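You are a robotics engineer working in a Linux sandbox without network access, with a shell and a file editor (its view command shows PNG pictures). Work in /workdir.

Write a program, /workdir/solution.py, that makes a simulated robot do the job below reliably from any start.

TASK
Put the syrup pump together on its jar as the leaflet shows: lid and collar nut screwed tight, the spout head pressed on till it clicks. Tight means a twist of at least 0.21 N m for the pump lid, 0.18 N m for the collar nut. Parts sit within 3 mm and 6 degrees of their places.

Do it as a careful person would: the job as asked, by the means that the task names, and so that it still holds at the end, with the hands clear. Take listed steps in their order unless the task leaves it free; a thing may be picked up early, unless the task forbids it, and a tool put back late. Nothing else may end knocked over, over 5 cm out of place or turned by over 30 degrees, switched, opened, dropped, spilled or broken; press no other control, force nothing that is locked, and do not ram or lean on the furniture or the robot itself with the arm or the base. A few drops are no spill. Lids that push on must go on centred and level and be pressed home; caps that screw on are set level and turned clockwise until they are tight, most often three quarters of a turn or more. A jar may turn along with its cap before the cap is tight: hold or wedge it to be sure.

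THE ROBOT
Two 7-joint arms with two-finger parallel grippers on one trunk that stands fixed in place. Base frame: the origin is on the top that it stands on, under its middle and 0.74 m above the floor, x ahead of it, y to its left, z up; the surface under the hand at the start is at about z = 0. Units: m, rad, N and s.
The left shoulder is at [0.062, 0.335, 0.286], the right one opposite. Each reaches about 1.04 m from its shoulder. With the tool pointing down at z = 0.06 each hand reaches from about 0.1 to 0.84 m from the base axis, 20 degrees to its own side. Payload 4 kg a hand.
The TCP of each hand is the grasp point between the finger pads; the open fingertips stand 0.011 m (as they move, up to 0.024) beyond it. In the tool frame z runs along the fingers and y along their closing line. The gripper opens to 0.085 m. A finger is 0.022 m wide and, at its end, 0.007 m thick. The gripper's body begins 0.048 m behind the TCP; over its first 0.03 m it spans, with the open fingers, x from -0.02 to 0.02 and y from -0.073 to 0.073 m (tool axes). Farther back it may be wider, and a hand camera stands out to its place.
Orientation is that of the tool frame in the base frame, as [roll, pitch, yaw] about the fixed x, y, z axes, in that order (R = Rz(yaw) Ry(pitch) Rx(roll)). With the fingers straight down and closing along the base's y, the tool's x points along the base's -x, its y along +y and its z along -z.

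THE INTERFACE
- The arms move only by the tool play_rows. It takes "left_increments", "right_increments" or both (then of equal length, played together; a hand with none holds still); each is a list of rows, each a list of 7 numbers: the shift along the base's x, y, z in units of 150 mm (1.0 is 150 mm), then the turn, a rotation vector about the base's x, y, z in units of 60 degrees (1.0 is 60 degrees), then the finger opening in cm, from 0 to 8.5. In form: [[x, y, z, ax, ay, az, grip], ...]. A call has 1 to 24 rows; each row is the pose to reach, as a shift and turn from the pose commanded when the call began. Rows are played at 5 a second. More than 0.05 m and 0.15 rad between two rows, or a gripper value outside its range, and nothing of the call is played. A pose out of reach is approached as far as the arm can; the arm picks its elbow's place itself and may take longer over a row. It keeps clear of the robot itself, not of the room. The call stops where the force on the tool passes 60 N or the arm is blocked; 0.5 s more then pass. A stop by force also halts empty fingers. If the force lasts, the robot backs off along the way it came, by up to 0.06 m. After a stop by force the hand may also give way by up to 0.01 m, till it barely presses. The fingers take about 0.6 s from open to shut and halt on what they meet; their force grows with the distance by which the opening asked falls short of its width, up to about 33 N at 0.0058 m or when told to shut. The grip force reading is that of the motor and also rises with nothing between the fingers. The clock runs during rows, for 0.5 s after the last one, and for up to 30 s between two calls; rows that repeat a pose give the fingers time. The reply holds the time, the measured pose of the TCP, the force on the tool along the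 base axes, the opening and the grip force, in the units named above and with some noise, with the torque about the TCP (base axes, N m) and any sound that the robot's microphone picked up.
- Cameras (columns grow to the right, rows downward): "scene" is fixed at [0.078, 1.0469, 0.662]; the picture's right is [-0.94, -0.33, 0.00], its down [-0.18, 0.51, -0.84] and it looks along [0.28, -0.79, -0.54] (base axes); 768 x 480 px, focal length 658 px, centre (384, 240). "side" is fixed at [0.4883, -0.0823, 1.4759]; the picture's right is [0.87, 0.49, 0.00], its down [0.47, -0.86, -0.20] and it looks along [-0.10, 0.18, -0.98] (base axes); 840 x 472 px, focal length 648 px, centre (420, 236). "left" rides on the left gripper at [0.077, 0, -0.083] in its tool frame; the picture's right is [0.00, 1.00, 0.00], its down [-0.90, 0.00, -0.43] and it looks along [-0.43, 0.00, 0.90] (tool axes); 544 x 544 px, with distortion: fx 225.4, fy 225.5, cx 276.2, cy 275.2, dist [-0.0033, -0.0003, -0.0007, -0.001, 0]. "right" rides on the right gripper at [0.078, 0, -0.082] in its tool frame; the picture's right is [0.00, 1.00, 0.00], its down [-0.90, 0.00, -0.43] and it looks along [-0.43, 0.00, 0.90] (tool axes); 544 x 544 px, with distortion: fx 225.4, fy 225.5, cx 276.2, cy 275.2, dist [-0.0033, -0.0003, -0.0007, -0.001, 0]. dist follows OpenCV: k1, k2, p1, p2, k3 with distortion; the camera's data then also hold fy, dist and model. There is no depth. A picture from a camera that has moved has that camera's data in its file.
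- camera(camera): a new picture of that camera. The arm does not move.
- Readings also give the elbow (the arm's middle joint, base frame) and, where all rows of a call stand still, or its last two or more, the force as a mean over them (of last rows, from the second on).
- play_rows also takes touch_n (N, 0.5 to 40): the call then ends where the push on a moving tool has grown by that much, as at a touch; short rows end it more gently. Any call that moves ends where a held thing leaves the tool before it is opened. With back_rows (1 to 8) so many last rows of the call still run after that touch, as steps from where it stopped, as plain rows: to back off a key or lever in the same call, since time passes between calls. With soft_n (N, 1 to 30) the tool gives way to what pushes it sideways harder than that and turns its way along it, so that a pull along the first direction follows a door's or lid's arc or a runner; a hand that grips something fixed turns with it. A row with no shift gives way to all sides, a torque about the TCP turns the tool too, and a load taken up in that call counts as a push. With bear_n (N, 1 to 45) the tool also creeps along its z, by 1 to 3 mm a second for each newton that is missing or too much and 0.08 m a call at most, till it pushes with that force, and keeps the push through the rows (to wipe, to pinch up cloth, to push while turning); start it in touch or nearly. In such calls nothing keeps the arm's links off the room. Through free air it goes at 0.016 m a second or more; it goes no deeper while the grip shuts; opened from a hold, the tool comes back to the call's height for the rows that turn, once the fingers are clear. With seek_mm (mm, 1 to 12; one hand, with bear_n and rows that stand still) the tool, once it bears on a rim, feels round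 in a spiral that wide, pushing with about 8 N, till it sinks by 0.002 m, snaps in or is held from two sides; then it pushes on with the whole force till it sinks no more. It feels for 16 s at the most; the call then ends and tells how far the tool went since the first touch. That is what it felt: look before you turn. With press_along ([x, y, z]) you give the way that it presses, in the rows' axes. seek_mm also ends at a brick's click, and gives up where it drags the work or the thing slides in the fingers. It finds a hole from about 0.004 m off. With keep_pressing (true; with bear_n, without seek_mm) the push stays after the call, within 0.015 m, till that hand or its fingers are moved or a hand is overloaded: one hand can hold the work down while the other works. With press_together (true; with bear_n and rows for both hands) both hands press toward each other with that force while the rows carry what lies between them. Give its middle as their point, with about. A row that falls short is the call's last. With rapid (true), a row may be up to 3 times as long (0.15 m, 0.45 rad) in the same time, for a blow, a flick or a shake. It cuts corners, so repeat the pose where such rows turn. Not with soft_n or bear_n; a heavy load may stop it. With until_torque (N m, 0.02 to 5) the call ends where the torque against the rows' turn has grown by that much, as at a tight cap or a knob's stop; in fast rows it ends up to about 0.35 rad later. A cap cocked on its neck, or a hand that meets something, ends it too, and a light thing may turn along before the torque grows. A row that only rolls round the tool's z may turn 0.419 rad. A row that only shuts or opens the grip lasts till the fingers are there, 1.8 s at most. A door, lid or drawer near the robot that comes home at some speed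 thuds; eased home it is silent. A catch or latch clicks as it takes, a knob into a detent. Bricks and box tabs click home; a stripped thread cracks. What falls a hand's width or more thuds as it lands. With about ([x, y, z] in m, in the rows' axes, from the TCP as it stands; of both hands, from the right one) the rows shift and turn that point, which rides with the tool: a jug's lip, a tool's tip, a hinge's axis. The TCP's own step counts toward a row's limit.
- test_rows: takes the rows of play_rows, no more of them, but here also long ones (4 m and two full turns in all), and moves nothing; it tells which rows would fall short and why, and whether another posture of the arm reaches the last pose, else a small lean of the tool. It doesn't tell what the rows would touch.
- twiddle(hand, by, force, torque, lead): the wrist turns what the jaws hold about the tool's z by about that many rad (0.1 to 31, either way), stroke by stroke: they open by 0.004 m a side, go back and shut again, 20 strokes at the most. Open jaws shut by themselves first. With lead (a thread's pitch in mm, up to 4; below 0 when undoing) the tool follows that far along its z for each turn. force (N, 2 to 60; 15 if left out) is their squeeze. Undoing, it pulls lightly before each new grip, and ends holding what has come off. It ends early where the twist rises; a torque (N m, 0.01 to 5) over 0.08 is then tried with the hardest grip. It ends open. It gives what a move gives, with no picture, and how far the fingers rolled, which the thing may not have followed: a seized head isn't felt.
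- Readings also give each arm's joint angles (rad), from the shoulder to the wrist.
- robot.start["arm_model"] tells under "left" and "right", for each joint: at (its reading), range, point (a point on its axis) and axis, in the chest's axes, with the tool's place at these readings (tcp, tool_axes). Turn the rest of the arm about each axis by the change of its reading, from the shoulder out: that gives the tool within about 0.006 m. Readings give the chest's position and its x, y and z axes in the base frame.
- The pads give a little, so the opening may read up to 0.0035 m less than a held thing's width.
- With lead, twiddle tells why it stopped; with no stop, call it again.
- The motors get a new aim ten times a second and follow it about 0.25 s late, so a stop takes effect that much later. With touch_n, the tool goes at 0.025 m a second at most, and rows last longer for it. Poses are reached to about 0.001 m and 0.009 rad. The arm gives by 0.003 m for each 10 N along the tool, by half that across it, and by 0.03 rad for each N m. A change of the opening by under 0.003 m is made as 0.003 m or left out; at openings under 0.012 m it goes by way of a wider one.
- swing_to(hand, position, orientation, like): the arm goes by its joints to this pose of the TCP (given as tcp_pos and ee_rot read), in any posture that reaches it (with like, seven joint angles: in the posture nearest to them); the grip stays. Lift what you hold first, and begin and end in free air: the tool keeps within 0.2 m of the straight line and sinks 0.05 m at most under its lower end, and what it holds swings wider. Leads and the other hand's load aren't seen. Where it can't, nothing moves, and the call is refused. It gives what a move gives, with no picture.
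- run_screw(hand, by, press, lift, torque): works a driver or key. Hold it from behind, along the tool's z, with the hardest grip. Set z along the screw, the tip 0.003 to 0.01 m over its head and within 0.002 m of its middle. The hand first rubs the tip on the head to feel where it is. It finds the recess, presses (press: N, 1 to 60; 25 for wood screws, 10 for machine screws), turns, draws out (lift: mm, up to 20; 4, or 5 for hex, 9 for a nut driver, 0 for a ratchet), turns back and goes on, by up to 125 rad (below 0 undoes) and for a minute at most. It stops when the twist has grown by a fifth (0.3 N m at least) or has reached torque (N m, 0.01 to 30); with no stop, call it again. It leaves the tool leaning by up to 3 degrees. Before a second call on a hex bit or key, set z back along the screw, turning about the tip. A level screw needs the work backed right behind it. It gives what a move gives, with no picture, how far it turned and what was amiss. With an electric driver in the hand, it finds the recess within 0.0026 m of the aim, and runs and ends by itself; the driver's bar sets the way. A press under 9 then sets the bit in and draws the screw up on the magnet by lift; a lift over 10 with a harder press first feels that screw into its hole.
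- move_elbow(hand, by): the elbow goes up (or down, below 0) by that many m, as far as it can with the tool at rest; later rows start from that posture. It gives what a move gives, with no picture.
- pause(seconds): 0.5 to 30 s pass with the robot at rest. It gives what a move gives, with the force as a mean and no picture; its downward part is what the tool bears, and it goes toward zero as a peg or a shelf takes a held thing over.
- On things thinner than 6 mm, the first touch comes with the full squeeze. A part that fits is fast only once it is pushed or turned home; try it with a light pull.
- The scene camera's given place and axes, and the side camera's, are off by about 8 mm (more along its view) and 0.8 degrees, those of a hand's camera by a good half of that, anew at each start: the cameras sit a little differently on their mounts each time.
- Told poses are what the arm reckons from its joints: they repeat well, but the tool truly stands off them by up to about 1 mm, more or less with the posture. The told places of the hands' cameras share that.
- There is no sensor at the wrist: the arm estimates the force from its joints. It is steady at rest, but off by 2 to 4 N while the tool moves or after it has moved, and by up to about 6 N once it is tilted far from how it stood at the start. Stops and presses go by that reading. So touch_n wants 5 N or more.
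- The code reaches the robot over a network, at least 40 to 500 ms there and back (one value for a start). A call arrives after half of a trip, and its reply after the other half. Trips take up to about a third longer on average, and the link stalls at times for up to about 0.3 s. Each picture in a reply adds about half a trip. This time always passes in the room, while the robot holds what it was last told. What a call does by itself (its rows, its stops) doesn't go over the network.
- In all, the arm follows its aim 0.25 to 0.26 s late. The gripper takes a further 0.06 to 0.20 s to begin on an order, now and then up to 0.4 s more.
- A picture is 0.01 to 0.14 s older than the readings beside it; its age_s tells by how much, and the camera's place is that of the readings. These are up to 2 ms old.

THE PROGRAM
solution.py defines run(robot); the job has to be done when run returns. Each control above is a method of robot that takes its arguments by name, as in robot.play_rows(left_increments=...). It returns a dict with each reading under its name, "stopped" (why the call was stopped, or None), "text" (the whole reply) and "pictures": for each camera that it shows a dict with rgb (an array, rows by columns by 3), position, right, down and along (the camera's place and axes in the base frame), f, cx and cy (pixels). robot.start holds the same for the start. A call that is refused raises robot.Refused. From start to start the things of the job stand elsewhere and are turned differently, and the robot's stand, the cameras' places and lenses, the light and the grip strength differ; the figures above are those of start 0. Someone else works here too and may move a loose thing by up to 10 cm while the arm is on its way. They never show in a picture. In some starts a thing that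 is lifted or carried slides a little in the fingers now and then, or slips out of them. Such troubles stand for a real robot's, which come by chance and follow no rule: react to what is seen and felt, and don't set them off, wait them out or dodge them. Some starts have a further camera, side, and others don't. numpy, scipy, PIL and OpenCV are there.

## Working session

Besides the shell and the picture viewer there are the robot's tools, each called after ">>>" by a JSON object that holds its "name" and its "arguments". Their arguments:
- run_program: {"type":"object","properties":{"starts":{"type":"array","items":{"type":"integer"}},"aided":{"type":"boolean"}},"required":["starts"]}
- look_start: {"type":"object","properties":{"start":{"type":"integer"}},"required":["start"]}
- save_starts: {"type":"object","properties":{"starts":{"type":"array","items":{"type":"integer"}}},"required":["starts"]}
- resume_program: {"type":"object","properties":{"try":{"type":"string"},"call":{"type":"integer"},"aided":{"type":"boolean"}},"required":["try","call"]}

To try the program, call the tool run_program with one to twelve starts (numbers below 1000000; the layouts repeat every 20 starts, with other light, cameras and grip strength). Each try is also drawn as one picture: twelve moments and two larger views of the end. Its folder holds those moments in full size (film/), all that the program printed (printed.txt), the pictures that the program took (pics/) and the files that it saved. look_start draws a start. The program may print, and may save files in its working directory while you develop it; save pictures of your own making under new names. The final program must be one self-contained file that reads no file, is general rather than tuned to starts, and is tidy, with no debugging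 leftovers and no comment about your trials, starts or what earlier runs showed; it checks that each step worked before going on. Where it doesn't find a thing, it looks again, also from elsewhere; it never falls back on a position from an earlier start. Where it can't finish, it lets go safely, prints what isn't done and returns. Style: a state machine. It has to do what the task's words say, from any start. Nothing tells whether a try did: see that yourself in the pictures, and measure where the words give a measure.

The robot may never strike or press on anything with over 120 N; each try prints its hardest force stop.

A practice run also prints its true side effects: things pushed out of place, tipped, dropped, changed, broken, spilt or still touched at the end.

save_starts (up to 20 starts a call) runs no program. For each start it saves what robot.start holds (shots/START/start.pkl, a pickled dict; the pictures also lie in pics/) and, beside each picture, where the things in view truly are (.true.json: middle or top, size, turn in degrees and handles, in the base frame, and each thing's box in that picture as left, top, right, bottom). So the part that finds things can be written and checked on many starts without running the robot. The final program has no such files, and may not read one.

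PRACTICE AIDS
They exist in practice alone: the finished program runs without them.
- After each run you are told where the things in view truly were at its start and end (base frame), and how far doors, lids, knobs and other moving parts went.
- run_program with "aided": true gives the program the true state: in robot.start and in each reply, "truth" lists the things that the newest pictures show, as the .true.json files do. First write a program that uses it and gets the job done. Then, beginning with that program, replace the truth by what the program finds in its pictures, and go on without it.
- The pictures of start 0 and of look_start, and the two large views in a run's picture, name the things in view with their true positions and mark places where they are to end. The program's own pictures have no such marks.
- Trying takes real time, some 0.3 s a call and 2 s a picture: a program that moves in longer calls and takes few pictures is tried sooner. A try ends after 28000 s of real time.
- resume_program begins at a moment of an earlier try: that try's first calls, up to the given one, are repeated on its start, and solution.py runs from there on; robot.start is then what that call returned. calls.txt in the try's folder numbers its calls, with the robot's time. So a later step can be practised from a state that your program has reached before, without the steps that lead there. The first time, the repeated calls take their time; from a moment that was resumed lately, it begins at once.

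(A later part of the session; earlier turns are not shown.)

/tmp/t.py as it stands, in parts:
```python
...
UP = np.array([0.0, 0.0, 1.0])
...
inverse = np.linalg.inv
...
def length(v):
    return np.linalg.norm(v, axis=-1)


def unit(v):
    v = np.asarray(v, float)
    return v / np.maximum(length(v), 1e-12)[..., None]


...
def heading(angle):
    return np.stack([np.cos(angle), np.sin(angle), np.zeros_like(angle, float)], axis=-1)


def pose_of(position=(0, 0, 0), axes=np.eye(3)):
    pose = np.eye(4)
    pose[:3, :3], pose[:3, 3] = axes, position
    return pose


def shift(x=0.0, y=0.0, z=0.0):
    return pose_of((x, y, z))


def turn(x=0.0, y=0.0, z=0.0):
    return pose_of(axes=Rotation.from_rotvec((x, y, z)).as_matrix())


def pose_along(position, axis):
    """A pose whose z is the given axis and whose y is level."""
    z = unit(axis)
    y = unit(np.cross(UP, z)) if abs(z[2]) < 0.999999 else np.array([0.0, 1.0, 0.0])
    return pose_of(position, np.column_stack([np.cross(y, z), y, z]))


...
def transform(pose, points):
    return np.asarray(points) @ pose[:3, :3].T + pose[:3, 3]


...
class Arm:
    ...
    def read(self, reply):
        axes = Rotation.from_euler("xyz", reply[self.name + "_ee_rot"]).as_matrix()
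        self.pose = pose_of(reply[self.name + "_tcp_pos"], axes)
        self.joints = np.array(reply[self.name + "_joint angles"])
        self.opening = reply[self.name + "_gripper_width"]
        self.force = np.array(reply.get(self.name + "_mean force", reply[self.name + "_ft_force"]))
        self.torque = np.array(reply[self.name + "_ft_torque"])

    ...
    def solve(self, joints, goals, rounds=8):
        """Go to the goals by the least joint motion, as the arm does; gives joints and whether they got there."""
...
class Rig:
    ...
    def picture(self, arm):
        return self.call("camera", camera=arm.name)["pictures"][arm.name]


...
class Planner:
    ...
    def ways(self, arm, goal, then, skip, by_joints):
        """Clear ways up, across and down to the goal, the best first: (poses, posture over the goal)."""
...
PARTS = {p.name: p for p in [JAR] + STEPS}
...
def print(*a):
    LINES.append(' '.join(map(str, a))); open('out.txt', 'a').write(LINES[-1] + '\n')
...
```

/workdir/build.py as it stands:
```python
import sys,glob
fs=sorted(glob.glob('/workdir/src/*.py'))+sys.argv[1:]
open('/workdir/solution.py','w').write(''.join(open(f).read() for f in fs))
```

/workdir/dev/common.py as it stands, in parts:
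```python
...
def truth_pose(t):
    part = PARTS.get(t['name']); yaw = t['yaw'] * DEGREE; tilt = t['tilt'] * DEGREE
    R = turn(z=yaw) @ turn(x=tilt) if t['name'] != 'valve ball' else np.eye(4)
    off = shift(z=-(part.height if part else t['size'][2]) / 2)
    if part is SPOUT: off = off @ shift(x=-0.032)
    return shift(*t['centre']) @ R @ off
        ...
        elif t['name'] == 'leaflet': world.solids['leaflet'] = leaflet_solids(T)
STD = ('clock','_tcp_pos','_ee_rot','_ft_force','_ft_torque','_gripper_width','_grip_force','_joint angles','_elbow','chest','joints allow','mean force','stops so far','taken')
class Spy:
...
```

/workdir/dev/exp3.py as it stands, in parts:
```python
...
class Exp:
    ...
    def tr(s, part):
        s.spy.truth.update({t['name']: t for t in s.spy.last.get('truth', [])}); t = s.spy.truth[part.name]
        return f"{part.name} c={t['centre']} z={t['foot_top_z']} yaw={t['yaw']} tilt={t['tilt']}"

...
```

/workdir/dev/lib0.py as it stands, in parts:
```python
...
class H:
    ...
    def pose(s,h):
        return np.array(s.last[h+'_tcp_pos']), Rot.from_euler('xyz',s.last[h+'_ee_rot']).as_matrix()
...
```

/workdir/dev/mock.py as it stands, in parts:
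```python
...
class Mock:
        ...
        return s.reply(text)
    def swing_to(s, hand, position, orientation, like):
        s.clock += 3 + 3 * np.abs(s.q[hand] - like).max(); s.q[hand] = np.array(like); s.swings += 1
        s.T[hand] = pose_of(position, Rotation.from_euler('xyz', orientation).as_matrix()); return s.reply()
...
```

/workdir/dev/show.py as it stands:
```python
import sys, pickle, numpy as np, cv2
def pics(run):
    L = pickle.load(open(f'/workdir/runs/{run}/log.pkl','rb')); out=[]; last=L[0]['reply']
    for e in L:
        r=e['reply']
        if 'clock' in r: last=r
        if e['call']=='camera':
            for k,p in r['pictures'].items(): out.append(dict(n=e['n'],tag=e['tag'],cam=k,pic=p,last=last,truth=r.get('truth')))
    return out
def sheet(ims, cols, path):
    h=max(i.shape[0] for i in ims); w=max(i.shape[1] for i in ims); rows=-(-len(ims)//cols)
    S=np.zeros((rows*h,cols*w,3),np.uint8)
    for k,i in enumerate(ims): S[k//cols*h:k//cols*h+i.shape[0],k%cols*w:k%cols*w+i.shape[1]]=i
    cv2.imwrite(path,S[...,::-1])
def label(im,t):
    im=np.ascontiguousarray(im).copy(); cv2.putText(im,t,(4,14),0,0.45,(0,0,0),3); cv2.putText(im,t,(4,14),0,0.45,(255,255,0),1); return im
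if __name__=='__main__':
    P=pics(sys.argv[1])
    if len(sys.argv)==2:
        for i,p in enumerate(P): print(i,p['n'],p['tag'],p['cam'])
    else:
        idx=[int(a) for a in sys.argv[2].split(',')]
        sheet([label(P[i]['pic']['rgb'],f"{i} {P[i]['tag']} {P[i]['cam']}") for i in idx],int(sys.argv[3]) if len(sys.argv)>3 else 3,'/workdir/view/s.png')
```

View /workdir/view/s.png

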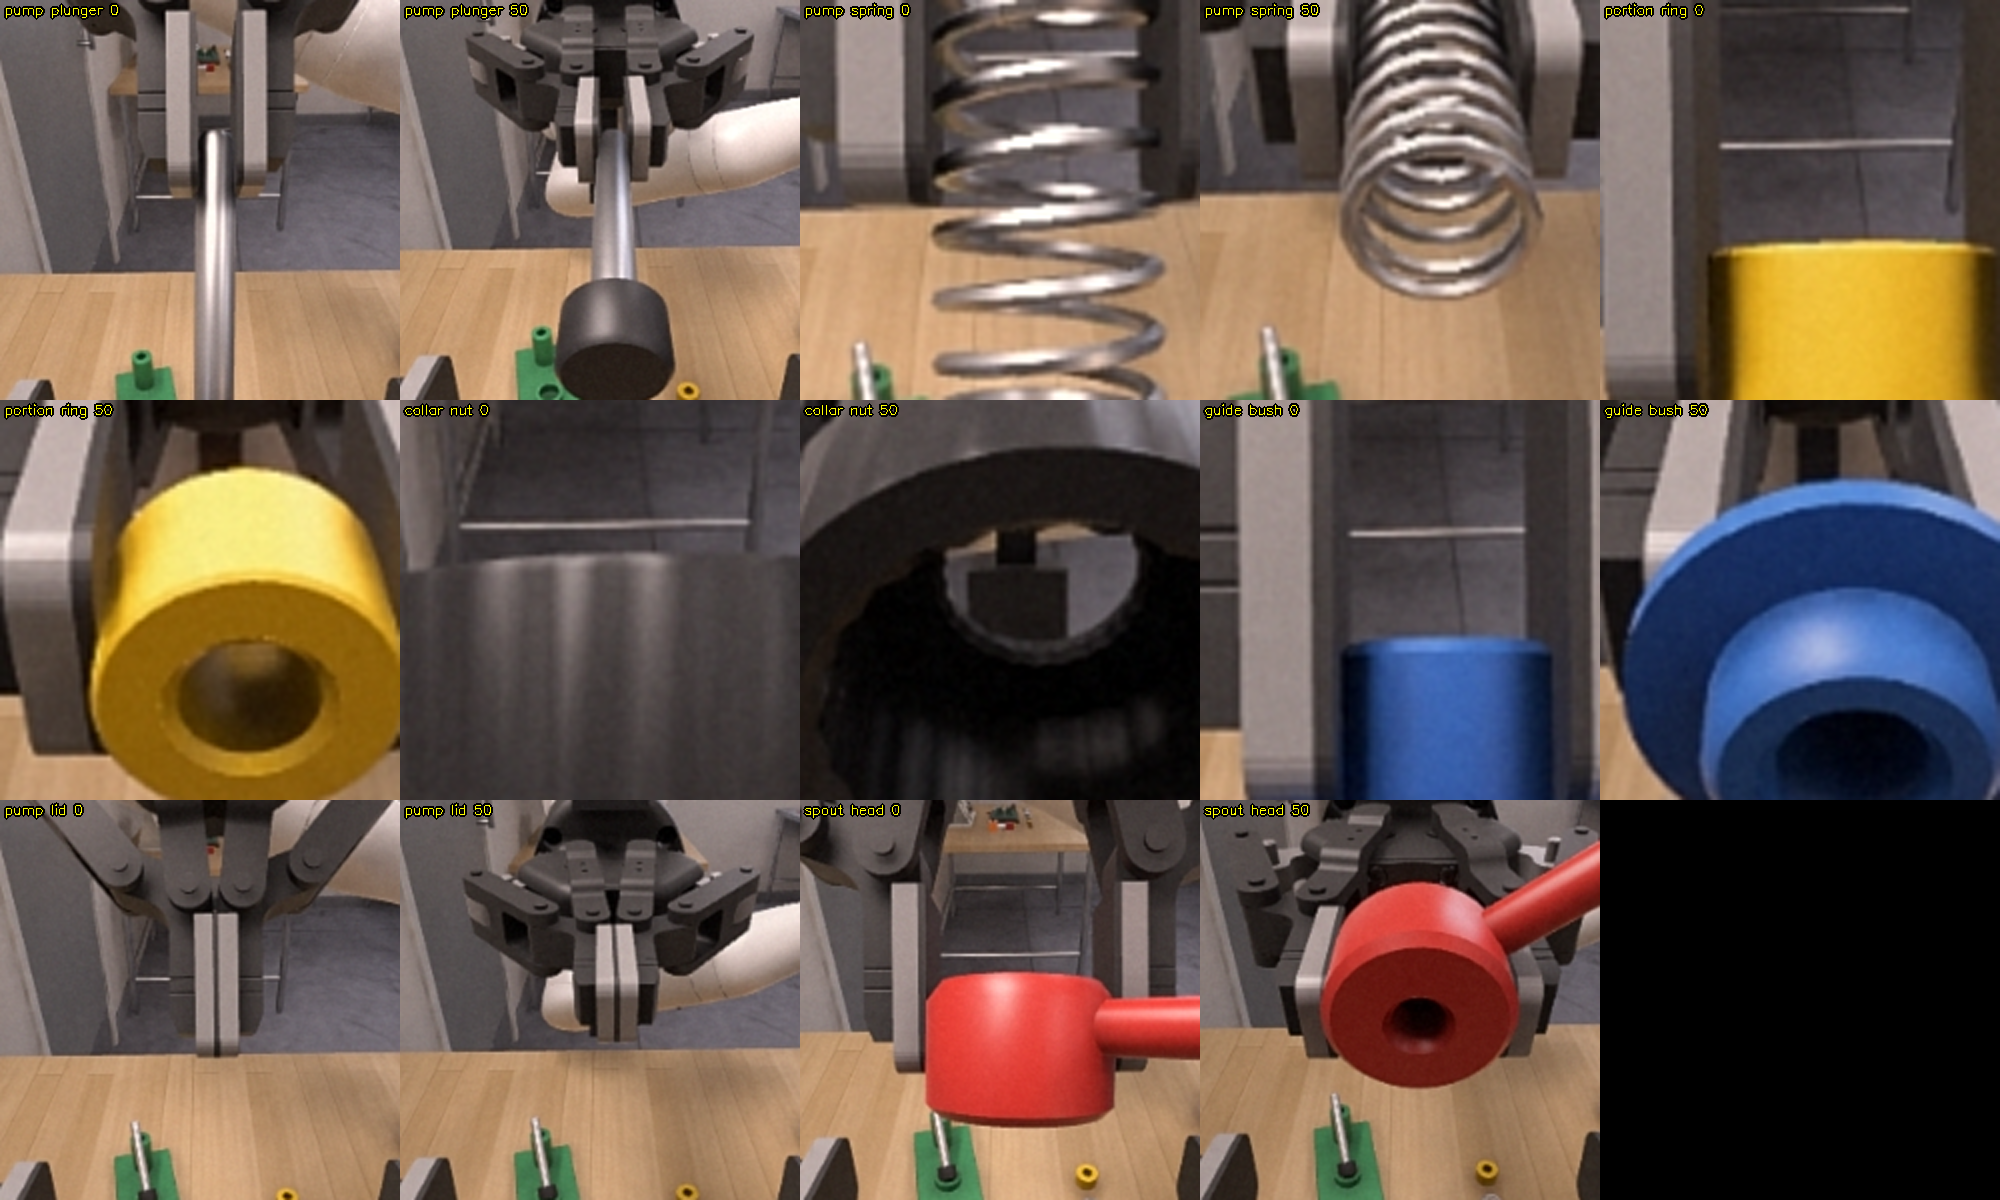

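```bash
cd /workdir && cat > src/15_shapes.py <<'E'


# ----------------------------------------------------------------------------
# Shapes as a camera sees them. edges(eye, spacing) gives points and tangents on the lines that
# may show, hides(points, eye) tells which points lie behind the shape, skin holds points on its surface.
# ----------------------------------------------------------------------------

def circle(radius, height, count):
    out = heading((np.arange(count) + 0.5) * 2 * np.pi / count)
    return out * radius + UP * height, np.cross(UP, out)


def line(start, end, spacing):
    count = int(np.clip(length(end - start) / spacing, 1, 40))
    share = (np.arange(count)[:, None] + 0.5) / count
    return start + share * (end - start), np.tile(unit(end - start), (count, 1))


def joined(pieces):
    return [np.concatenate(item) for item in zip(*pieces)]


class Lathe:
    """A turned body; its outline's (radius, height) corners, in mm, run up the outside and down the bore."""

    def __init__(self, outline, pose=np.eye(4)):
        self.pose, self.into = pose, inverse(pose)
        self.corners = np.array(outline, float) / 1000
        self.runs = np.roll(self.corners, -1, axis=0) - self.corners
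        self.drums = [(max(r, r + dr), z, z + dz) for (r, z), (dr, dz) in zip(self.corners, self.runs) if dz > 0]
        middles = self.corners + self.runs / 2
        areas = np.cumsum(middles[:, 0] * length(self.runs))
        spots = np.interp((np.arange(60) + 0.5) / 60, np.r_[0, areas / areas[-1]], np.arange(len(areas) + 1))
        radius, height = (self.corners[spots.astype(int)] + self.runs[spots.astype(int)] * (spots % 1)[:, None]).T
        self.skin = transform(pose, heading(2.4 * np.arange(60)) * radius[:, None] + UP * height[:, None])
        self.hulls = [transform(pose, np.vstack([circle(r, z, 16)[0] for z in ends])) for r, *ends in self.drums]

    def edges(self, eye, spacing):
        eye = transform(self.into, eye)
        pieces = [circle(r, z, int(np.clip(2 * np.pi * r / spacing, 8, 100))) for r, z in self.corners if r > 0]
        for (r, z), (dr, dz) in zip(self.corners, self.runs):
            graze = (r + dr / dz * (eye[2] - z)) / (length(eye[:2]) + 1e-9) if dz > spacing / 2 else 1
            if abs(graze) < 1:
                for out in heading(np.arctan2(eye[1], eye[0]) + np.arccos(graze) * np.array([-1, 1])):
                    pieces.append(line(out * r + UP * z, out * (r + dr) + UP * (z + dz), spacing))
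        points, tangents = joined(pieces)
        return transform(self.pose, points), tangents @ self.pose[:3, :3].T

    def hides(self, points, eye):
        points = transform(self.into, points)
        rays = unit(transform(self.into, eye) - points)
        rise = np.where(np.abs(rays[:, 2:]) < 1e-4, 1e-4, rays[:, 2:])
        (r, z), (dr, dz) = self.corners.T, self.runs.T
        first, more = (z - points[:, 2:]) / rise, dz / rise
        flat, lean, away = [np.sum(a[:, :2] * b[:, :2], axis=1)[:, None]
                            for a, b in ((rays, rays), (rays, points), (points, points))]
        a = flat * more ** 2 - dr ** 2 + 1e-18
        b = (lean + flat * first) * more - r * dr
        discriminant = b ** 2 - a * (away + 2 * lean * first + flat * first ** 2 - r ** 2)
        share = (np.sqrt(np.abs(discriminant)) * np.array([-1, 1])[:, None, None] - b) / a
        return ((discriminant > 0) & (share > 0) & (share < 1) & (first + share * more > 0.0003)).any(axis=(0, 2))


class Globe:
    """A ball that rests on the origin."""

    def __init__(self, radius):
        self.radius, self.centre = radius, UP * radius
        self.skin = self.centre + 0.6 * radius * np.vstack([np.eye(3), -np.eye(3)])
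        self.hulls = [np.vstack([circle(radius * np.sin(a), radius * (1 + np.cos(a)), 8)[0] for a in (0.5, 1.57, 2.64)])]

    def edges(self, eye, spacing):
        facing = pose_along(self.centre, eye - self.centre)
        points, tangents = circle(self.radius, 0, int(np.clip(2 * np.pi * self.radius / spacing, 12, 60)))
        return transform(facing, points), tangents @ facing[:3, :3].T

    def hides(self, points, eye):
        rays, towards = unit(eye - points), self.centre - points
        return (np.sum(rays * towards, axis=1) > 0) & (length(np.cross(rays, towards)) < 0.97 * self.radius)


class Coil:
    """A wire wound up the z axis."""

    def __init__(self, radius, wire, height, turns):
        self.radius, self.wire, self.span = radius, wire, 2 * np.pi * turns
        self.climb = (height - 2 * wire) / self.span
        self.skin = self.course(60)[0]
        self.hulls = [np.vstack([circle(radius + wire, z, 12)[0] for z in (0, height)])]

    def course(self, count):
        angles = (np.arange(count) + 0.5) * self.span / count
        out = heading(angles)
        return (out * self.radius + UP * (self.wire + self.climb * angles)[:, None],
                unit(np.cross(UP, out) * self.radius + UP * self.climb))

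    def edges(self, eye, spacing):
        points, tangents = self.course(int(np.clip(self.radius * self.span / spacing, 60, 200)))
        aside = self.wire * unit(np.cross(tangents, eye - points))
        return np.vstack([points + aside, points - aside]), np.vstack([tangents, tangents])

    def hides(self, points, eye):
        rays, wire = unit(eye - points), self.course(300)[0]
        ahead = rays @ wire.T - np.sum(rays * points, axis=1)[:, None]
        apart = np.sum(wire ** 2, axis=1) - 2 * points @ wire.T + np.sum(points ** 2, axis=1)[:, None] - ahead ** 2
        return ((ahead > 2 * self.wire) & (apart < (1.2 * self.wire) ** 2)).any(axis=1)


class Lines:
    """Straight edges, as pairs of ends in mm; they hide nothing."""

    def __init__(self, ends):
        self.ends = np.array(ends, float) / 1000
        middle = self.ends.mean(axis=(0, 1))
        self.skin = np.vstack([middle + share * (line(*pair, length(pair[1] - pair[0]) / 4.5)[0] - middle)
                               for pair in self.ends for share in (0.5, 0.85)])
        self.hulls = [self.ends.reshape(-1, 3)]

    def edges(self, eye, spacing):
        return joined([line(start, end, spacing) for start, end in self.ends])

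    def hides(self, points, eye):
        return np.zeros(len(points), bool)


def frame_of(corners):
    return Lines(list(zip(corners, corners[1:] + corners[:1])))
E
cat > src/50_vision.py <<'E'


# ----------------------------------------------------------------------------
# Vision: pictures of the hand cameras, and fitting the shapes' edges to them
# ----------------------------------------------------------------------------

SAMPLE_PIXELS = 2.5


class View:
    """A picture with its camera's pose and lens."""

    def __init__(self, picture, mount=np.eye(4)):
        self.told = pose_of(picture["position"], Rotation.from_matrix(
            np.column_stack([picture[axis] for axis in ("right", "down", "along")])).as_matrix())
        self.pose = self.told @ mount
        self.focal = np.array([picture["f"], picture.get("fy", picture["f"])])
        self.centre = np.array([picture["cx"], picture["cy"]])
        self.distortion = picture.get("dist", [0] * 5)
        self.rgb = np.asarray(picture["rgb"], np.float32)
        self.tones = cv2.GaussianBlur(np.sqrt(self.rgb + 12) * 20, (0, 0), 0.6)
        self.free = np.pad(np.ones(np.subtract(self.rgb.shape[:2], 6), np.uint8), 3)

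    def project(self, points):
        local = (points - self.pose[:3, 3]) @ self.pose[:3, :3]
        x, y = np.moveaxis(local[..., :2] / np.maximum(local[..., 2:], 0.003), -1, 0)
        k1, k2, p1, p2, k3 = self.distortion
        r2 = x * x + y * y
        near = r2 < 5
        swell = 1 + near * (r2 * (k1 + r2 * (k2 + r2 * k3)) + 2 * p1 * y + 2 * p2 * x)
        return np.stack([x * swell + near * p2 * r2, y * swell + near * p1 * r2], axis=-1) * self.focal + self.centre

    def edges(self, shapes, pose, screens=()):
        """The shapes' edge points in sight: in the room, in the picture, and their normals in the picture."""
        eye = transform(inverse(pose), self.pose[:3, 3])
        spacing = SAMPLE_PIXELS * length(eye - shapes[0].skin.mean(axis=0)) / self.focal[0]
        points, tangents = joined([shape.edges(eye, spacing) for shape in shapes])
        for shape in shapes:
            seen = ~shape.hides(points, eye)
            points, tangents = points[seen], tangents[seen]
        points, tangents = transform(pose, points), tangents @ pose[:3, :3].T
        pixels = self.project(points)
        along = unit(self.project(points + 1e-4 * tangents) - pixels)
        seen = look_up(self.free, pixels) > 0
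        for shape, place in screens:
            seen &= ~shape.hides(transform(inverse(place), points), transform(inverse(place), self.pose[:3, 3]))
        return points[seen], pixels[seen], along[seen, ::-1] * (1, -1)

    def nearest_edges(self, pixels, normals, reach):
        """How far along each normal the picture has its likeliest edge, and how much that edge counts."""
        offsets = np.arange(-2 * reach - 2, 2 * reach + 3) / 2
        across = np.array([-1, 0, 1])[:, None, None] * normals[:, ::-1] * (1, -1)
        spots = ((pixels + across)[:, :, None] + offsets[:, None] * normals[:, None]).astype(np.float32)
        strips = cv2.remap(self.tones, spots.reshape(-1, len(offsets), 2), None, cv2.INTER_CUBIC).reshape(3, len(pixels), -1, 3)
        profile = strips.mean(axis=0)
        slope = length(profile[:, 2:] - profile[:, :-2])
        askew = length(strips[2] - strips[0])[:, 2:-2] / 2
        before, here, after = slope[:, :-2], slope[:, 1:-1], slope[:, 2:]
        worth = (here >= before) * (here > after) * here ** 2 / (here ** 2 + (2 * askew) ** 2 + 10 ** 2)
        best = np.arange(len(pixels)), np.argmax(worth * np.sqrt(here) * np.exp(-(offsets[2:-2] / reach) ** 2), axis=1)
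        peak = (after - before)[best] / np.maximum(2 * here - before - after, 1e-6)[best] / 4
        return offsets[2:-2][best[1]] + np.clip(peak, -0.25, 0.25), worth[best]

    def sensitivity(self, points, normals):
        """Pixels that edge points move along their normals for each metre along the base axes."""
        return np.sum((self.project(points + 1e-5 * np.eye(3)[:, None]) - self.project(points)) * normals, axis=2).T / 1e-5


def look_up(image, pixels):
    columns, rows = np.moveaxis(np.clip(np.rint(pixels), 0, np.subtract(image.shape[1::-1], 1)).astype(int), -1, 0)
    return image[rows, columns]


def freedom(shifts=(), turns=()):
    """The ways in which a fit may change a pose, each as long as it is likely: rows of shift and rotation vector."""
    return np.array([[*item, 0, 0, 0] for item in shifts] + [[0, 0, 0, *item] for item in turns])


def fit(shapes, pose, views, ways, pivot=None, screens=(), reaches=(4, 3, 2, 2)):
    """Move the shapes till their edges lie on the pictures'; gives the pose and the share of edges that match."""
    pivot = transform(pose, shapes[0].skin.mean(axis=0)) if pivot is None else pivot
    amounts, now, match = np.zeros(len(ways)), pose, 0.0
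    for reach in reaches:
        pieces = []
        for view in views:
            points, pixels, normals = view.edges(shapes, now, screens)
            if len(points):
                pull = view.sensitivity(points, normals)
                pieces.append((np.hstack([pull, np.cross(points - pivot, pull)]) @ ways.T, *view.nearest_edges(pixels, normals, reach)))
        if not pieces:
            return pose, 0.0
        slopes, offsets, worth = joined(pieces)
        step = np.zeros(len(ways))
        for tolerance in reach * np.array([0.6, 0.4, 0.3, 0.25, 0.25]):
            weights = worth / (1 + ((offsets - slopes @ step) / tolerance) ** 2) ** 2
            step = np.linalg.solve((slopes.T * weights) @ slopes + np.eye(len(ways)), slopes.T @ (weights * offsets) - amounts)
        amounts += step
        offset, rotation = np.split(amounts @ ways, 2)
        now = pose_of(pivot + offset) @ turn(*rotation) @ pose_of(-pivot) @ pose
        match = np.mean(worth * np.exp(-((offsets - slopes @ step) / 0.8) ** 2))
    return now, match
E
cat > dev/vis.py <<'E'
"""Offline helpers: exec the sources, load logged pictures, draw overlays."""
import glob, pickle, sys, os, time
for _f in sorted(glob.glob('/workdir/src/*.py')): exec(compile(open(_f).read(), _f, 'exec'))
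exec(open('/workdir/dev/common.py').read())
sys.path.insert(0, '/workdir/dev')
from show import pics, sheet, label
np.set_printoptions(precision=2, suppress=True, linewidth=170)
RUNS = sorted(os.path.basename(d) for d in glob.glob('/workdir/runs/009_*') + glob.glob('/workdir/runs/010_*'))
def tool_of(p):
    l, c = p['last'], p['cam']
    return pose_of(l[c + '_tcp_pos'], Rotation.from_euler('xyz', l[c + '_ee_rot']).as_matrix())
def crop(view, centre, half, size=400, marks=(), text=''):
    k = size / (2 * half); c = np.array(centre, float)
    M = np.array([[k, 0, size / 2 - k * c[0]], [0, k, size / 2 - k * c[1]]])
    im = cv2.warpAffine(view.rgb.astype(np.uint8), M, (size, size), flags=cv2.INTER_CUBIC)
    for px, col in marks:
        for q in px: cv2.circle(im, tuple(np.rint((np.clip(k * (q - c) + size / 2, -999, 9999)) * 16).astype(int).tolist()), 14, col, -1, cv2.LINE_AA, 4)
    return label(im, text)
def overlay(view, shapes, pose, size=400, text='', pad=1.25, screens=()):
    P, px, n = view.edges(shapes, pose, screens)
    h = view.project(transform(pose, np.vstack([x for s in shapes for x in s.hulls]))); lo, hi = np.clip(h.min(0), 0, 544), np.clip(h.max(0), 0, 544)
    return crop(view, (lo + hi) / 2, max(8, pad * (hi - lo).max() / 2), size, [(px, (0, 255, 255))], text)
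E
cat > dev/geo.py <<'E'
GEO = {
 'syrup jar': [(0,0),(66,0),(66,4),(55,12),(55,115),(53.5,115),(53.5,8),(0,8)],
 'pump lid': [(59,0),(59,13.5),(26,13.5),(26,28),(20,28),(20,43),(16,43),(16,0)],
 'pump barrel': [(0,0),(5,0),(5,48),(14,58),(14,130),(18,130),(18,139),(13,139),(11,135),(11,66),(0,66)],
 'pump plunger': [(0,0),(10.5,0),(10.5,16),(5,16),(5,92),(0,92)],
 'guide bush': [(10.5,0),(10.5,8),(17,8),(17,11),(8.75,11),(8.75,25),(5.5,25),(5.5,0)],
 'collar nut': [(26,0),(26,27),(9.5,27),(9.5,23),(20.5,23),(20.5,0)],
 'portion ring': [(12,0),(12,16),(5.5,16),(5.5,0)],
 'spout head': [(17,0),(19,2),(19,23),(16,26),(0,26),(0,13),(5,13),(5,0)],
}
def shapes_of(name, geo=GEO):
    if name == 'valve ball': return [Globe(0.007)]
    if name == 'pump spring': return [Coil(0.0095, 0.001, 0.045, 7)]
    if name == 'drain rack': return [frame_of([(-110,-35,8),(110,-35,8),(110,35,8),(-110,35,8)])]
    return [Lathe(geo[name])]
E
cat > /tmp/a.py <<'E'
exec(open('/workdir/dev/vis.py').read()); exec(open('/workdir/dev/geo.py').read())
P=pics('010_start49'); ims=[]
for i,name in [(10,'pump lid'),(16,'pump barrel'),(22,'valve ball'),(28,'pump spring'),(34,'pump plunger'),(40,'guide bush'),(46,'collar nut'),(52,'portion ring'),(58,'spout head'),(2,'syrup jar'),(5,'syrup jar'),(34,'drain rack')]:
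    p=P[i]; v=View(p['pic']); t=[t for t in p['truth'] if t['name']==name][0]; T=truth_pose(t); S=shapes_of(name)
    t0=time.time()
    T2,m=fit(S,T,[v],freedom(np.eye(3)*0.005),reaches=(8,6,4,3,2,2))
    print(name,(T2-T)[:3,3]*1000,round(m,2),round(time.time()-t0,3))
    ims.append(overlay(v,S,T2,text=name))
sheet(ims,4,'view/s.png')
E
python3 /tmp/a.py
```

```text
pump lid [  1.97   3.26 -10.09] 0.56 0.018
pump barrel [ 4.26 -4.34 -4.95] 0.31 0.016
valve ball [ 0.09 -1.    0.15] 0.21 0.005
pump spring [ 0.85  1.14 -4.61] 0.35 0.013
pump plunger [1.6  2.03 1.34] 0.5 0.01
guide bush [ 0.38  1.77 -0.1 ] 0.69 0.011
collar nut [  3.05   1.96 -10.23] 0.61 0.012
portion ring [ 1.24 -2.87 -7.41] 0.75 0.009
spout head [ 0.53 -3.83 -2.37] 0.57 0.011
syrup jar [-0.31  0.25 -9.26] 0.62 0.016
syrup jar [ 3.16  6.49 -7.71] 0.51 0.015
drain rack [ 1.53  1.58 -0.07] 0.48 0.008
```

View /workdir/view/s.png

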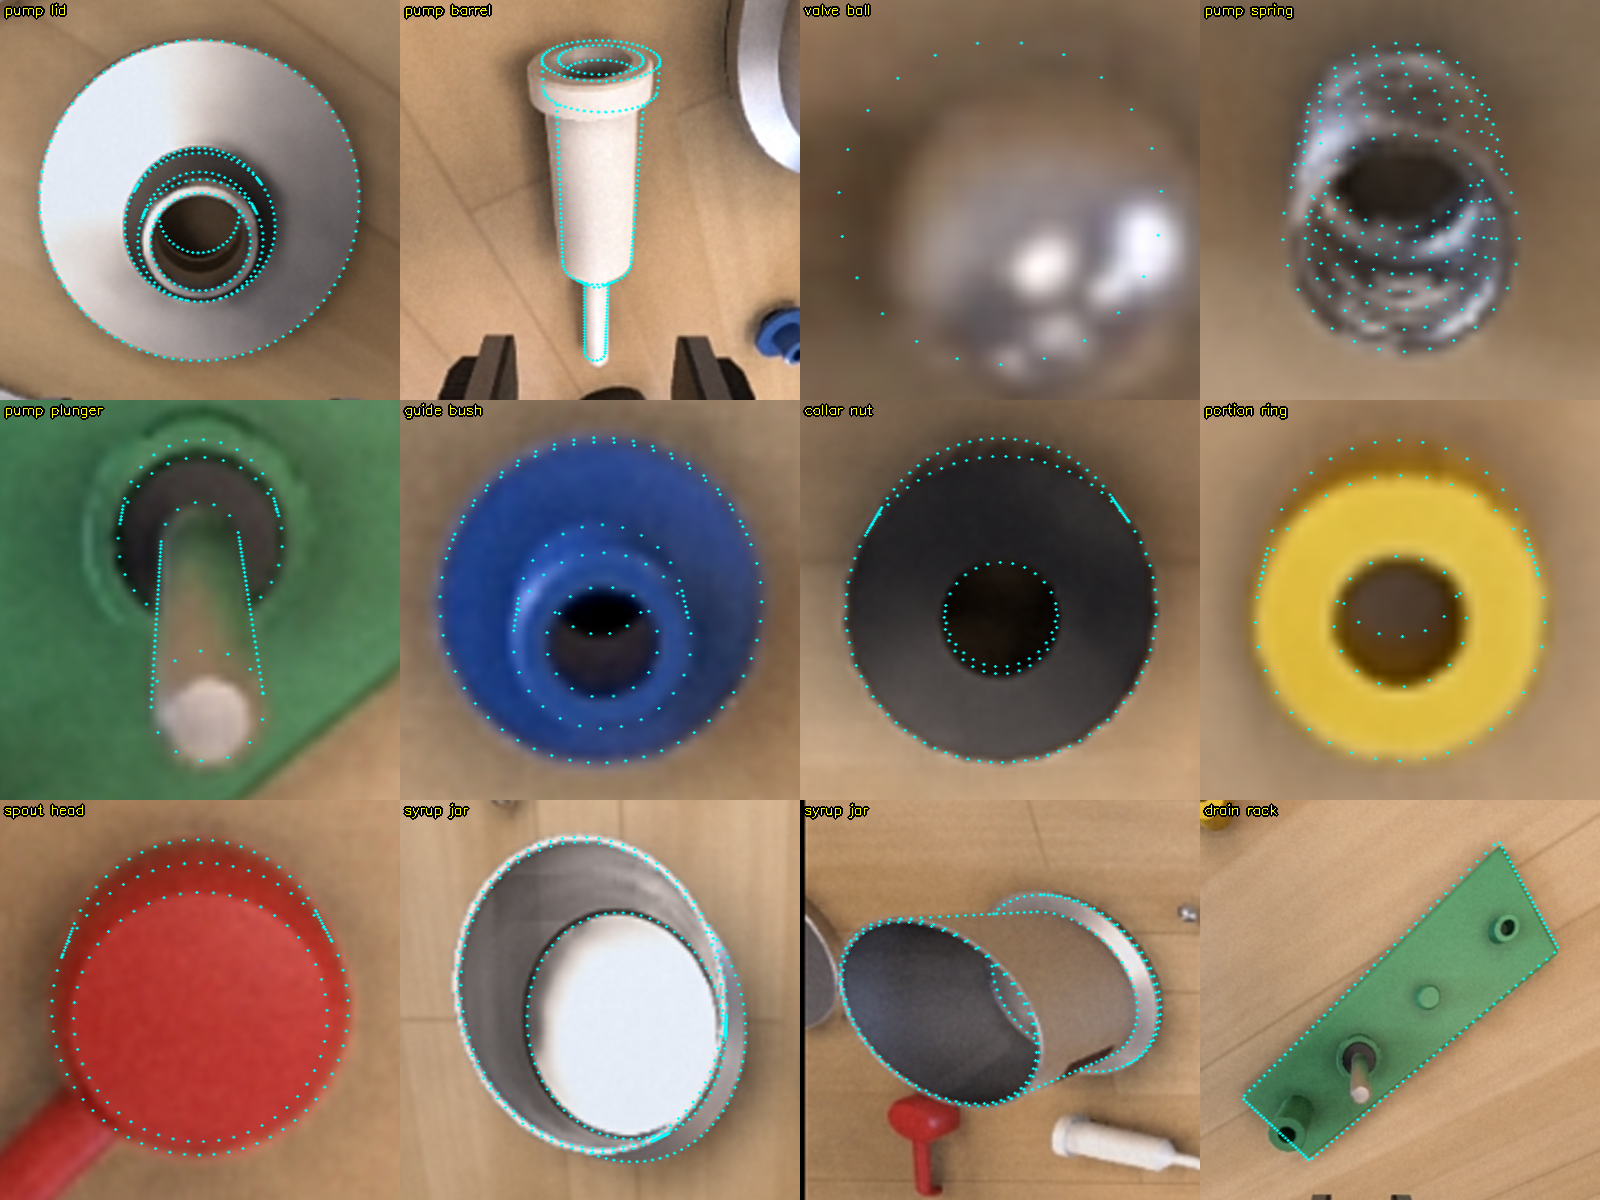

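```bash
cd /workdir && cat > /tmp/a.py <<'E'
exec(open('/workdir/dev/vis.py').read())
P=pics('010_start49'); ims=[]
for i in (2,1):
    im=(255*(P[i]['pic']['rgb'][294:]/255.)**0.5).astype(np.uint8); im=cv2.resize(im,None,fx=3,fy=3,interpolation=cv2.INTER_CUBIC)
    for u in range(0,544,50): cv2.putText(im,str(u),(u*3,10),0,0.4,(255,0,0)); cv2.line(im,(u*3+1,0),(u*3+1,20),(255,0,0))
    for v in range(300,544,50): cv2.putText(im,str(v),(0,(v-294)*3),0,0.4,(255,0,0)); cv2.line(im,(0,(v-294)*3+1),(20,(v-294)*3+1),(255,0,0))
    ims.append(im)
    v=View(P[i]['pic']); print(np.round(inverse(tool_of(P[i]))@v.told,4).tolist())
sheet(ims,1,'view/s.png')
E
python3 /tmp/a.py
```

```text
[[0.0001, -0.9024, -0.4309, 0.0771], [1.0, 0.0007, -0.0012, -0.0008], [0.0013, -0.4309, 0.9024, -0.0834], [0.0, 0.0, 0.0, 1.0]]
[[-0.0019, -0.9025, -0.4306, 0.0765], [1.0, -0.0018, -0.0006, -0.0002], [-0.0003, -0.4306, 0.9025, -0.0844], [0.0, 0.0, 0.0, 1.0]]
```

View /workdir/view/s.png

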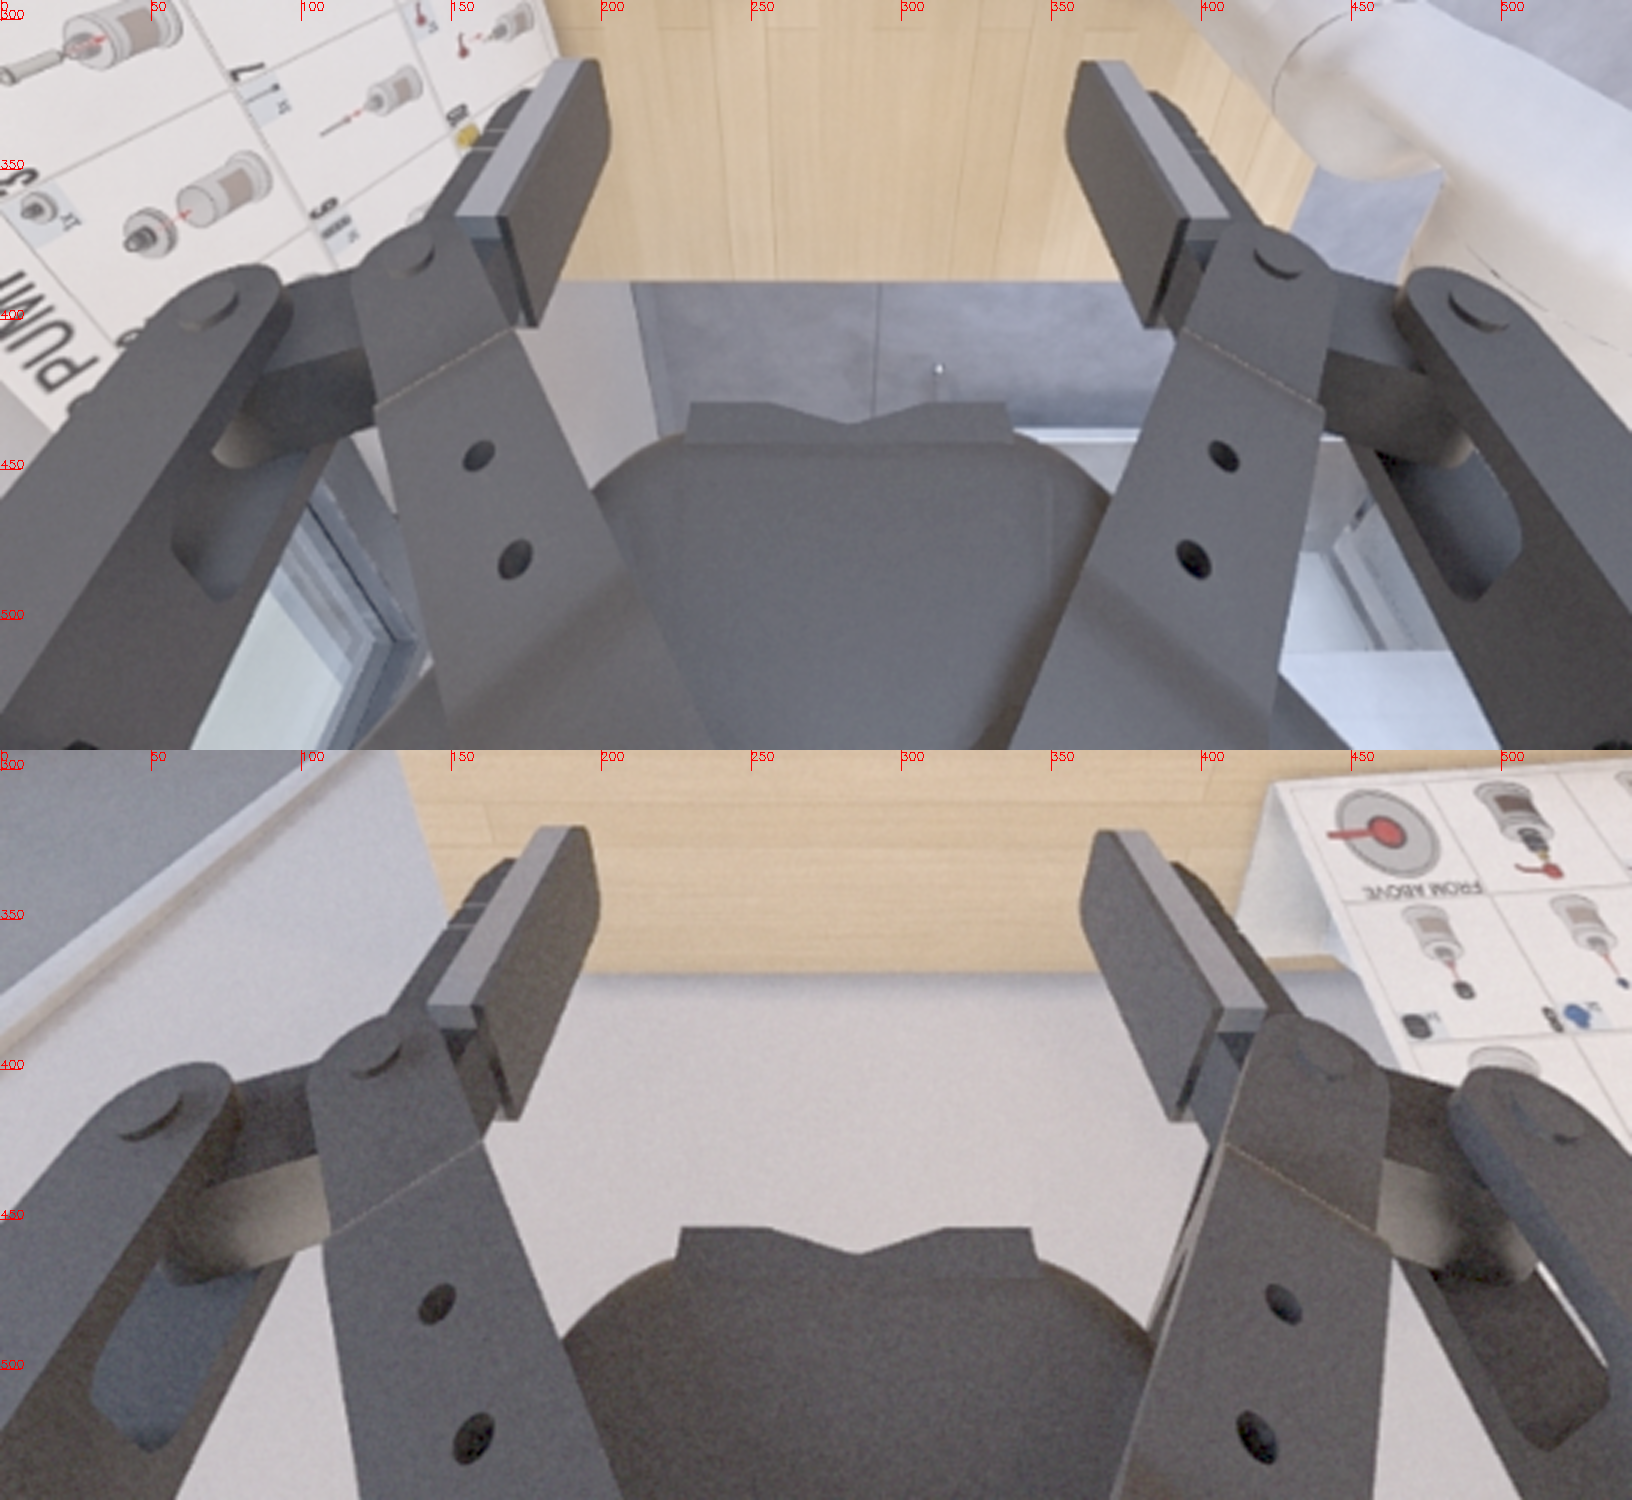

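```bash
cd /workdir && cat > dev/joint.py <<'E'
"""Joint fit of camera mounts, thing positions and lathe outlines on the aided datasets."""
exec(open('/workdir/dev/vis.py').read()); exec(open('/workdir/dev/geo.py').read())
import scipy.sparse as sp, scipy.sparse.linalg as spl
class Sys:
    def __init__(s): s.idx={}; s.sd=[]; s.val=np.zeros(0)
    def var(s,key,sd):
        if key not in s.idx: s.idx[key]=np.arange(len(s.sd),len(s.sd)+len(sd)); s.sd+=list(sd); s.val=np.r_[s.val,np.zeros(len(sd))]
        return s.idx[key]
    def get(s,key,n=6): return s.val[s.idx[key]] if key in s.idx else np.zeros(n)
    def begin(s): s.r=[];s.c=[];s.v=[];s.b=[];s.w=[];s.n=0
    def add(s,blocks,b,w):
        for idx,J in blocks: s.r.append(np.repeat(s.n+np.arange(len(b)),J.shape[1])); s.c.append(np.broadcast_to(idx,J.shape).ravel()); s.v.append(J.ravel())
        s.b.append(b); s.w.append(w); s.n+=len(b)
    def solve(s,reach):
        sd=np.array(s.sd); A=sp.csr_matrix((np.concatenate(s.v),(np.concatenate(s.r),np.concatenate(s.c))),shape=(s.n,len(sd)))@sp.diags(sd)
        b=np.concatenate(s.b); w0=np.concatenate(s.w); x=np.zeros(len(sd))
        for tol in reach*np.array([0.6,0.4,0.3,0.25]):
            w=w0/(1+((b-A@x)/tol)**2)**2
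            x=spl.spsolve((A.T@sp.diags(w)@A+sp.eye(len(sd))).tocsc(),A.T@(w*b)-s.val/sd)
        s.val+=x*sd; return np.sum(w0*np.exp(-((b-A@x)/0.5)**2))/len(b)
tw=lambda v: pose_of(v[:3])@turn(*v[3:])
def load():
    D=[]
    for run in RUNS:
        for i,p in enumerate(pics(run)):
            p['run']=run; p['i']=i; D.append(p)
    return D
def geo_now(S): return {n:np.array(o,float)+1000*S.get(('geo',n),2*len(o)).reshape(-1,2) for n,o in GEO.items()}
def view_of(S,p):
    v=View(p['pic'],tw(S.get(('mount',p['run'],p['cam'])))); e=S.get(('pic',p['run'],p['i'])); c=tool_of(p)[:3,3]
    v.pose=pose_of(c+e[:3])@turn(*e[3:])@pose_of(-c)@v.pose; v.free[295:]=0; return v
def key_of(p,t): return ('at',p['run'],t['name'],tuple(t['centre']))
def loose(p):
    return [t for t in p['truth'] if t['tilt']==0 and t['name'] in PARTS and t['name'] not in('valve ball','pump spring') and t['foot_top_z'][0]<0.009 and t['name'] not in p['tag'].replace('hover '+t['name'],'') or t['name']=='drain rack']
def thing_pose(S,p,t):
    T=truth_pose(t); T[2,3]=0.008 if t['name']=='pump plunger' else 0; e=S.get(key_of(p,t),3); return shift(e[0],e[1])@T@turn(z=e[2])
def geo_jac(shape,T,P,pull):
    L=transform(inverse(T),P); rz=np.column_stack([length(L[:,:2]),L[:,2]]); c,run=shape.corners,shape.runs
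    sh=np.clip(np.sum((rz[:,None]-c)*run,2)/np.sum(run**2,1),0,1); j=np.argmin(length(rz[:,None]-c-sh[...,None]*run),1); sh=sh[np.arange(len(j)),j]
    d=np.column_stack([np.sum(pull*(unit(L*(1,1,0))@T[:3,:3].T),1),pull@T[:3,2]]); J=np.zeros((len(P),len(c),2)); k=np.arange(len(P))
    J[k,j]+=(1-sh)[:,None]*d; J[k,(j+1)%len(c)]+=sh[:,None]*d; return J.reshape(len(P),-1)
def cam_blocks(S,p,v,P,pull):
    R=v.pose[:3,:3]; c=tool_of(p)[:3,3]
    return [(S.var(('mount',p['run'],p['cam']),[.005]*3+[.01]*3),-np.hstack([pull@R,np.cross(P-v.pose[:3,3],pull)@R])),
            (S.var(('pic',p['run'],p['i']),[.0004]*3+[.0007]*3),-np.hstack([pull,np.cross(P-c,pull)]))]
def world_rows(S,p,v,reach,geo,fitgeo):
    jar=[t for t in p['truth'] if t['name']=='syrup jar']; lid=[t for t in p['truth'] if t['name']=='pump lid']; covered=not lid or lid[0]['centre'][2]>0.1
    for t in loose(p):
        n=t['name']
        if n=='syrup jar' and covered: continue
        sh=shapes_of(n,geo); T=thing_pose(S,p,t); scr=[(Lathe(geo['syrup jar']),truth_pose(jar[0]))] if jar and n!='syrup jar' else []
        P,px,nm=v.edges(sh,T,scr)
        if len(P)<8: continue
        pull=v.sensitivity(P,nm); off,w=v.nearest_edges(px,nm,reach)
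        B=cam_blocks(S,p,v,P,pull)+[(S.var(key_of(p,t),[.0003,.0003,.005]),np.column_stack([pull[:,:2],np.cross(P-T[:3,3],pull)[:,2]]))]
        if fitgeo and n in geo: B.append((S.var(('geo',n),[(1e-9 if (r==0 and k==0) or (z==0 and k==1) else .0004) for r,z in GEO[n] for k in (0,1)]),geo_jac(sh[0],T,P,pull)))
        S.add(B,off,w*min(1,80/len(P)))
if __name__=='__main__':
    D=[p for p in load() if p['tag'].split()[0] in('hover','after') or p['tag'].startswith('survey')]; print(len(D))
    S=Sys()
    if os.path.exists('/tmp/joint.pkl') and len(sys.argv)>1:
        S.__dict__.update(pickle.load(open('/tmp/joint.pkl','rb')))
        for k in list(S.idx):
            if k[0]=='geo': S.val[S.idx.pop(k)]=0
    for it,reach in enumerate([3,2,2,2] if len(sys.argv)>1 else [10,8,6,4,3,2,2,2]):
        S.begin(); geo=geo_now(S); t0=time.time()
        for p in D: world_rows(S,p,view_of(S,p),reach,geo,reach<=3)
        print(reach,S.n,round(S.solve(reach),3),round(time.time()-t0))
    pickle.dump(dict(idx=S.idx,sd=S.sd,val=S.val),open('/tmp/joint.pkl','wb'))
    M=np.array([S.val[i] for k,i in S.idx.items() if k[0]=='mount']); print('mount mean',M.mean(0)*1000,'sd',M.std(0)*1000)
    M=np.array([S.val[i] for k,i in S.idx.items() if k[0]=='pic']); print('pic mean',M.mean(0)*1000,'sd',M.std(0)*1000)
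    for n,o in geo_now(S).items(): print(n,np.round(o,1).tolist())
E
python3 dev/joint.py
```

```text
Traceback (most recent call last):
  File "/workdir/dev/joint.py", line 59, in <module>
    D=[p for p in load() if p['tag'].split()[0] in('hover','after') or p['tag'].startswith('survey')]; print(len(D))
                            ~~~~~~~~~~~~~~~~^^^
IndexError: list index out of range
```

```bash
cd /workdir && sed -i "s/p\['tag'\].split()\[0\] in('hover','after') or p\['tag'\].startswith('survey')/p['tag'].startswith(('survey','hover','after'))/" dev/joint.py && python3 dev/joint.py; for r in 009_start20 009_start34 009_start39; do python3 dev/show.py $r | awk '{printf "%s; ", $0}' | cut -c1-300; echo; done
```

```text
258
10 76008 0.155 4
8 75950 0.211 4
6 75941 0.229 4
4 76015 0.243 4
3 76052 0.312 4
2 73572 0.324 4
2 73160 0.327 4
2 72953 0.329 4
mount mean [-0.22  0.9  -1.68 -1.58 -0.88 -1.58] sd [2.68 3.33 5.15 6.08 4.21 4.63]
pic mean [ 0.04  0.02  0.   -0.03 -0.06  0.  ] sd [0.27 0.26 0.16 0.22 0.24 0.16]
syrup jar [[-0.0, 0.0], [63.4, 0.0], [64.9, 6.0], [53.9, 14.0], [54.1, 113.4], [52.8, 115.2], [52.9, 8.1], [-0.0, 8.0]]
pump lid [[57.9, 0.0], [58.2, 12.7], [25.6, 14.0], [25.8, 27.4], [18.5, 28.1], [18.5, 42.7], [15.1, 43.5], [16.6, 0.0]]
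pump barrel [[0.0, 0.0], [5.0, 0.0], [5.0, 48.0], [14.0, 58.0], [14.0, 130.0], [18.0, 130.0], [18.0, 139.0], [13.0, 139.0], [11.0, 135.0], [11.0, 66.0], [0.0, 66.0]]
pump plunger [[-0.0, -0.0], [10.2, -0.0], [11.2, 14.5], [5.0, 16.1], [4.9, 91.7], [-0.0, 92.0]]
guide bush [[10.3, 0.0], [10.5, 8.0], [16.6, 8.3], [17.0, 11.4], [8.7, 11.6], [8.8, 25.0], [5.1, 25.9], [5.7, 0.0]]
collar nut [[25.1, 0.0], [25.1, 27.5], [9.5, 27.4], [11.0, 23.9], [20.5, 23.0], [20.4, -0.0]]
portion ring [[11.2, 0.0], [11.9, 16.6], [5.0, 17.0], [6.0, 0.0]]
spout head [[16.4, 0.0], [18.4, 2.3], [18.8, 22.0], [16.0, 26.8], [-0.0, 26.0], [0.0, 13.0], [5.0, 13.0], [5.0, 0.0]]
0 3  left; 1 4  right; 2 6 hover pump lid left; 3 10 grip pump lid left; 4 13 look pump lid left; 5 15 over pump lid left; 6 18 down pump lid left; 7 45 after pump lid left; 8 48 hover pump barrel right; 9 52 grip pump barrel right; 10 55 look pump barrel right; 11 57 over pump barrel right; 12 60 d

0 3  left; 1 4  right; 2 6 hover pump lid left; 3 10 grip pump lid left; 4 13 look pump lid left; 5 15 over pump lid left; 6 17 down pump lid left; 7 45 after pump lid left; 8 49 hover pump barrel left; 9 53 grip pump barrel left; 10 57 look pump barrel left; 11 59 over pump barrel left; 12 62 down 

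0 3  left; 1 4  right; 2 7 hover pump lid right; 3 11 grip pump lid right; 4 14 look pump lid right; 5 16 over pump lid right; 6 18 down pump lid right; 7 46 after pump lid right; 8 50 hover pump barrel right; 9 54 grip pump barrel right; 10 57 look pump barrel right; 11 59 over pump barrel right; 1
```

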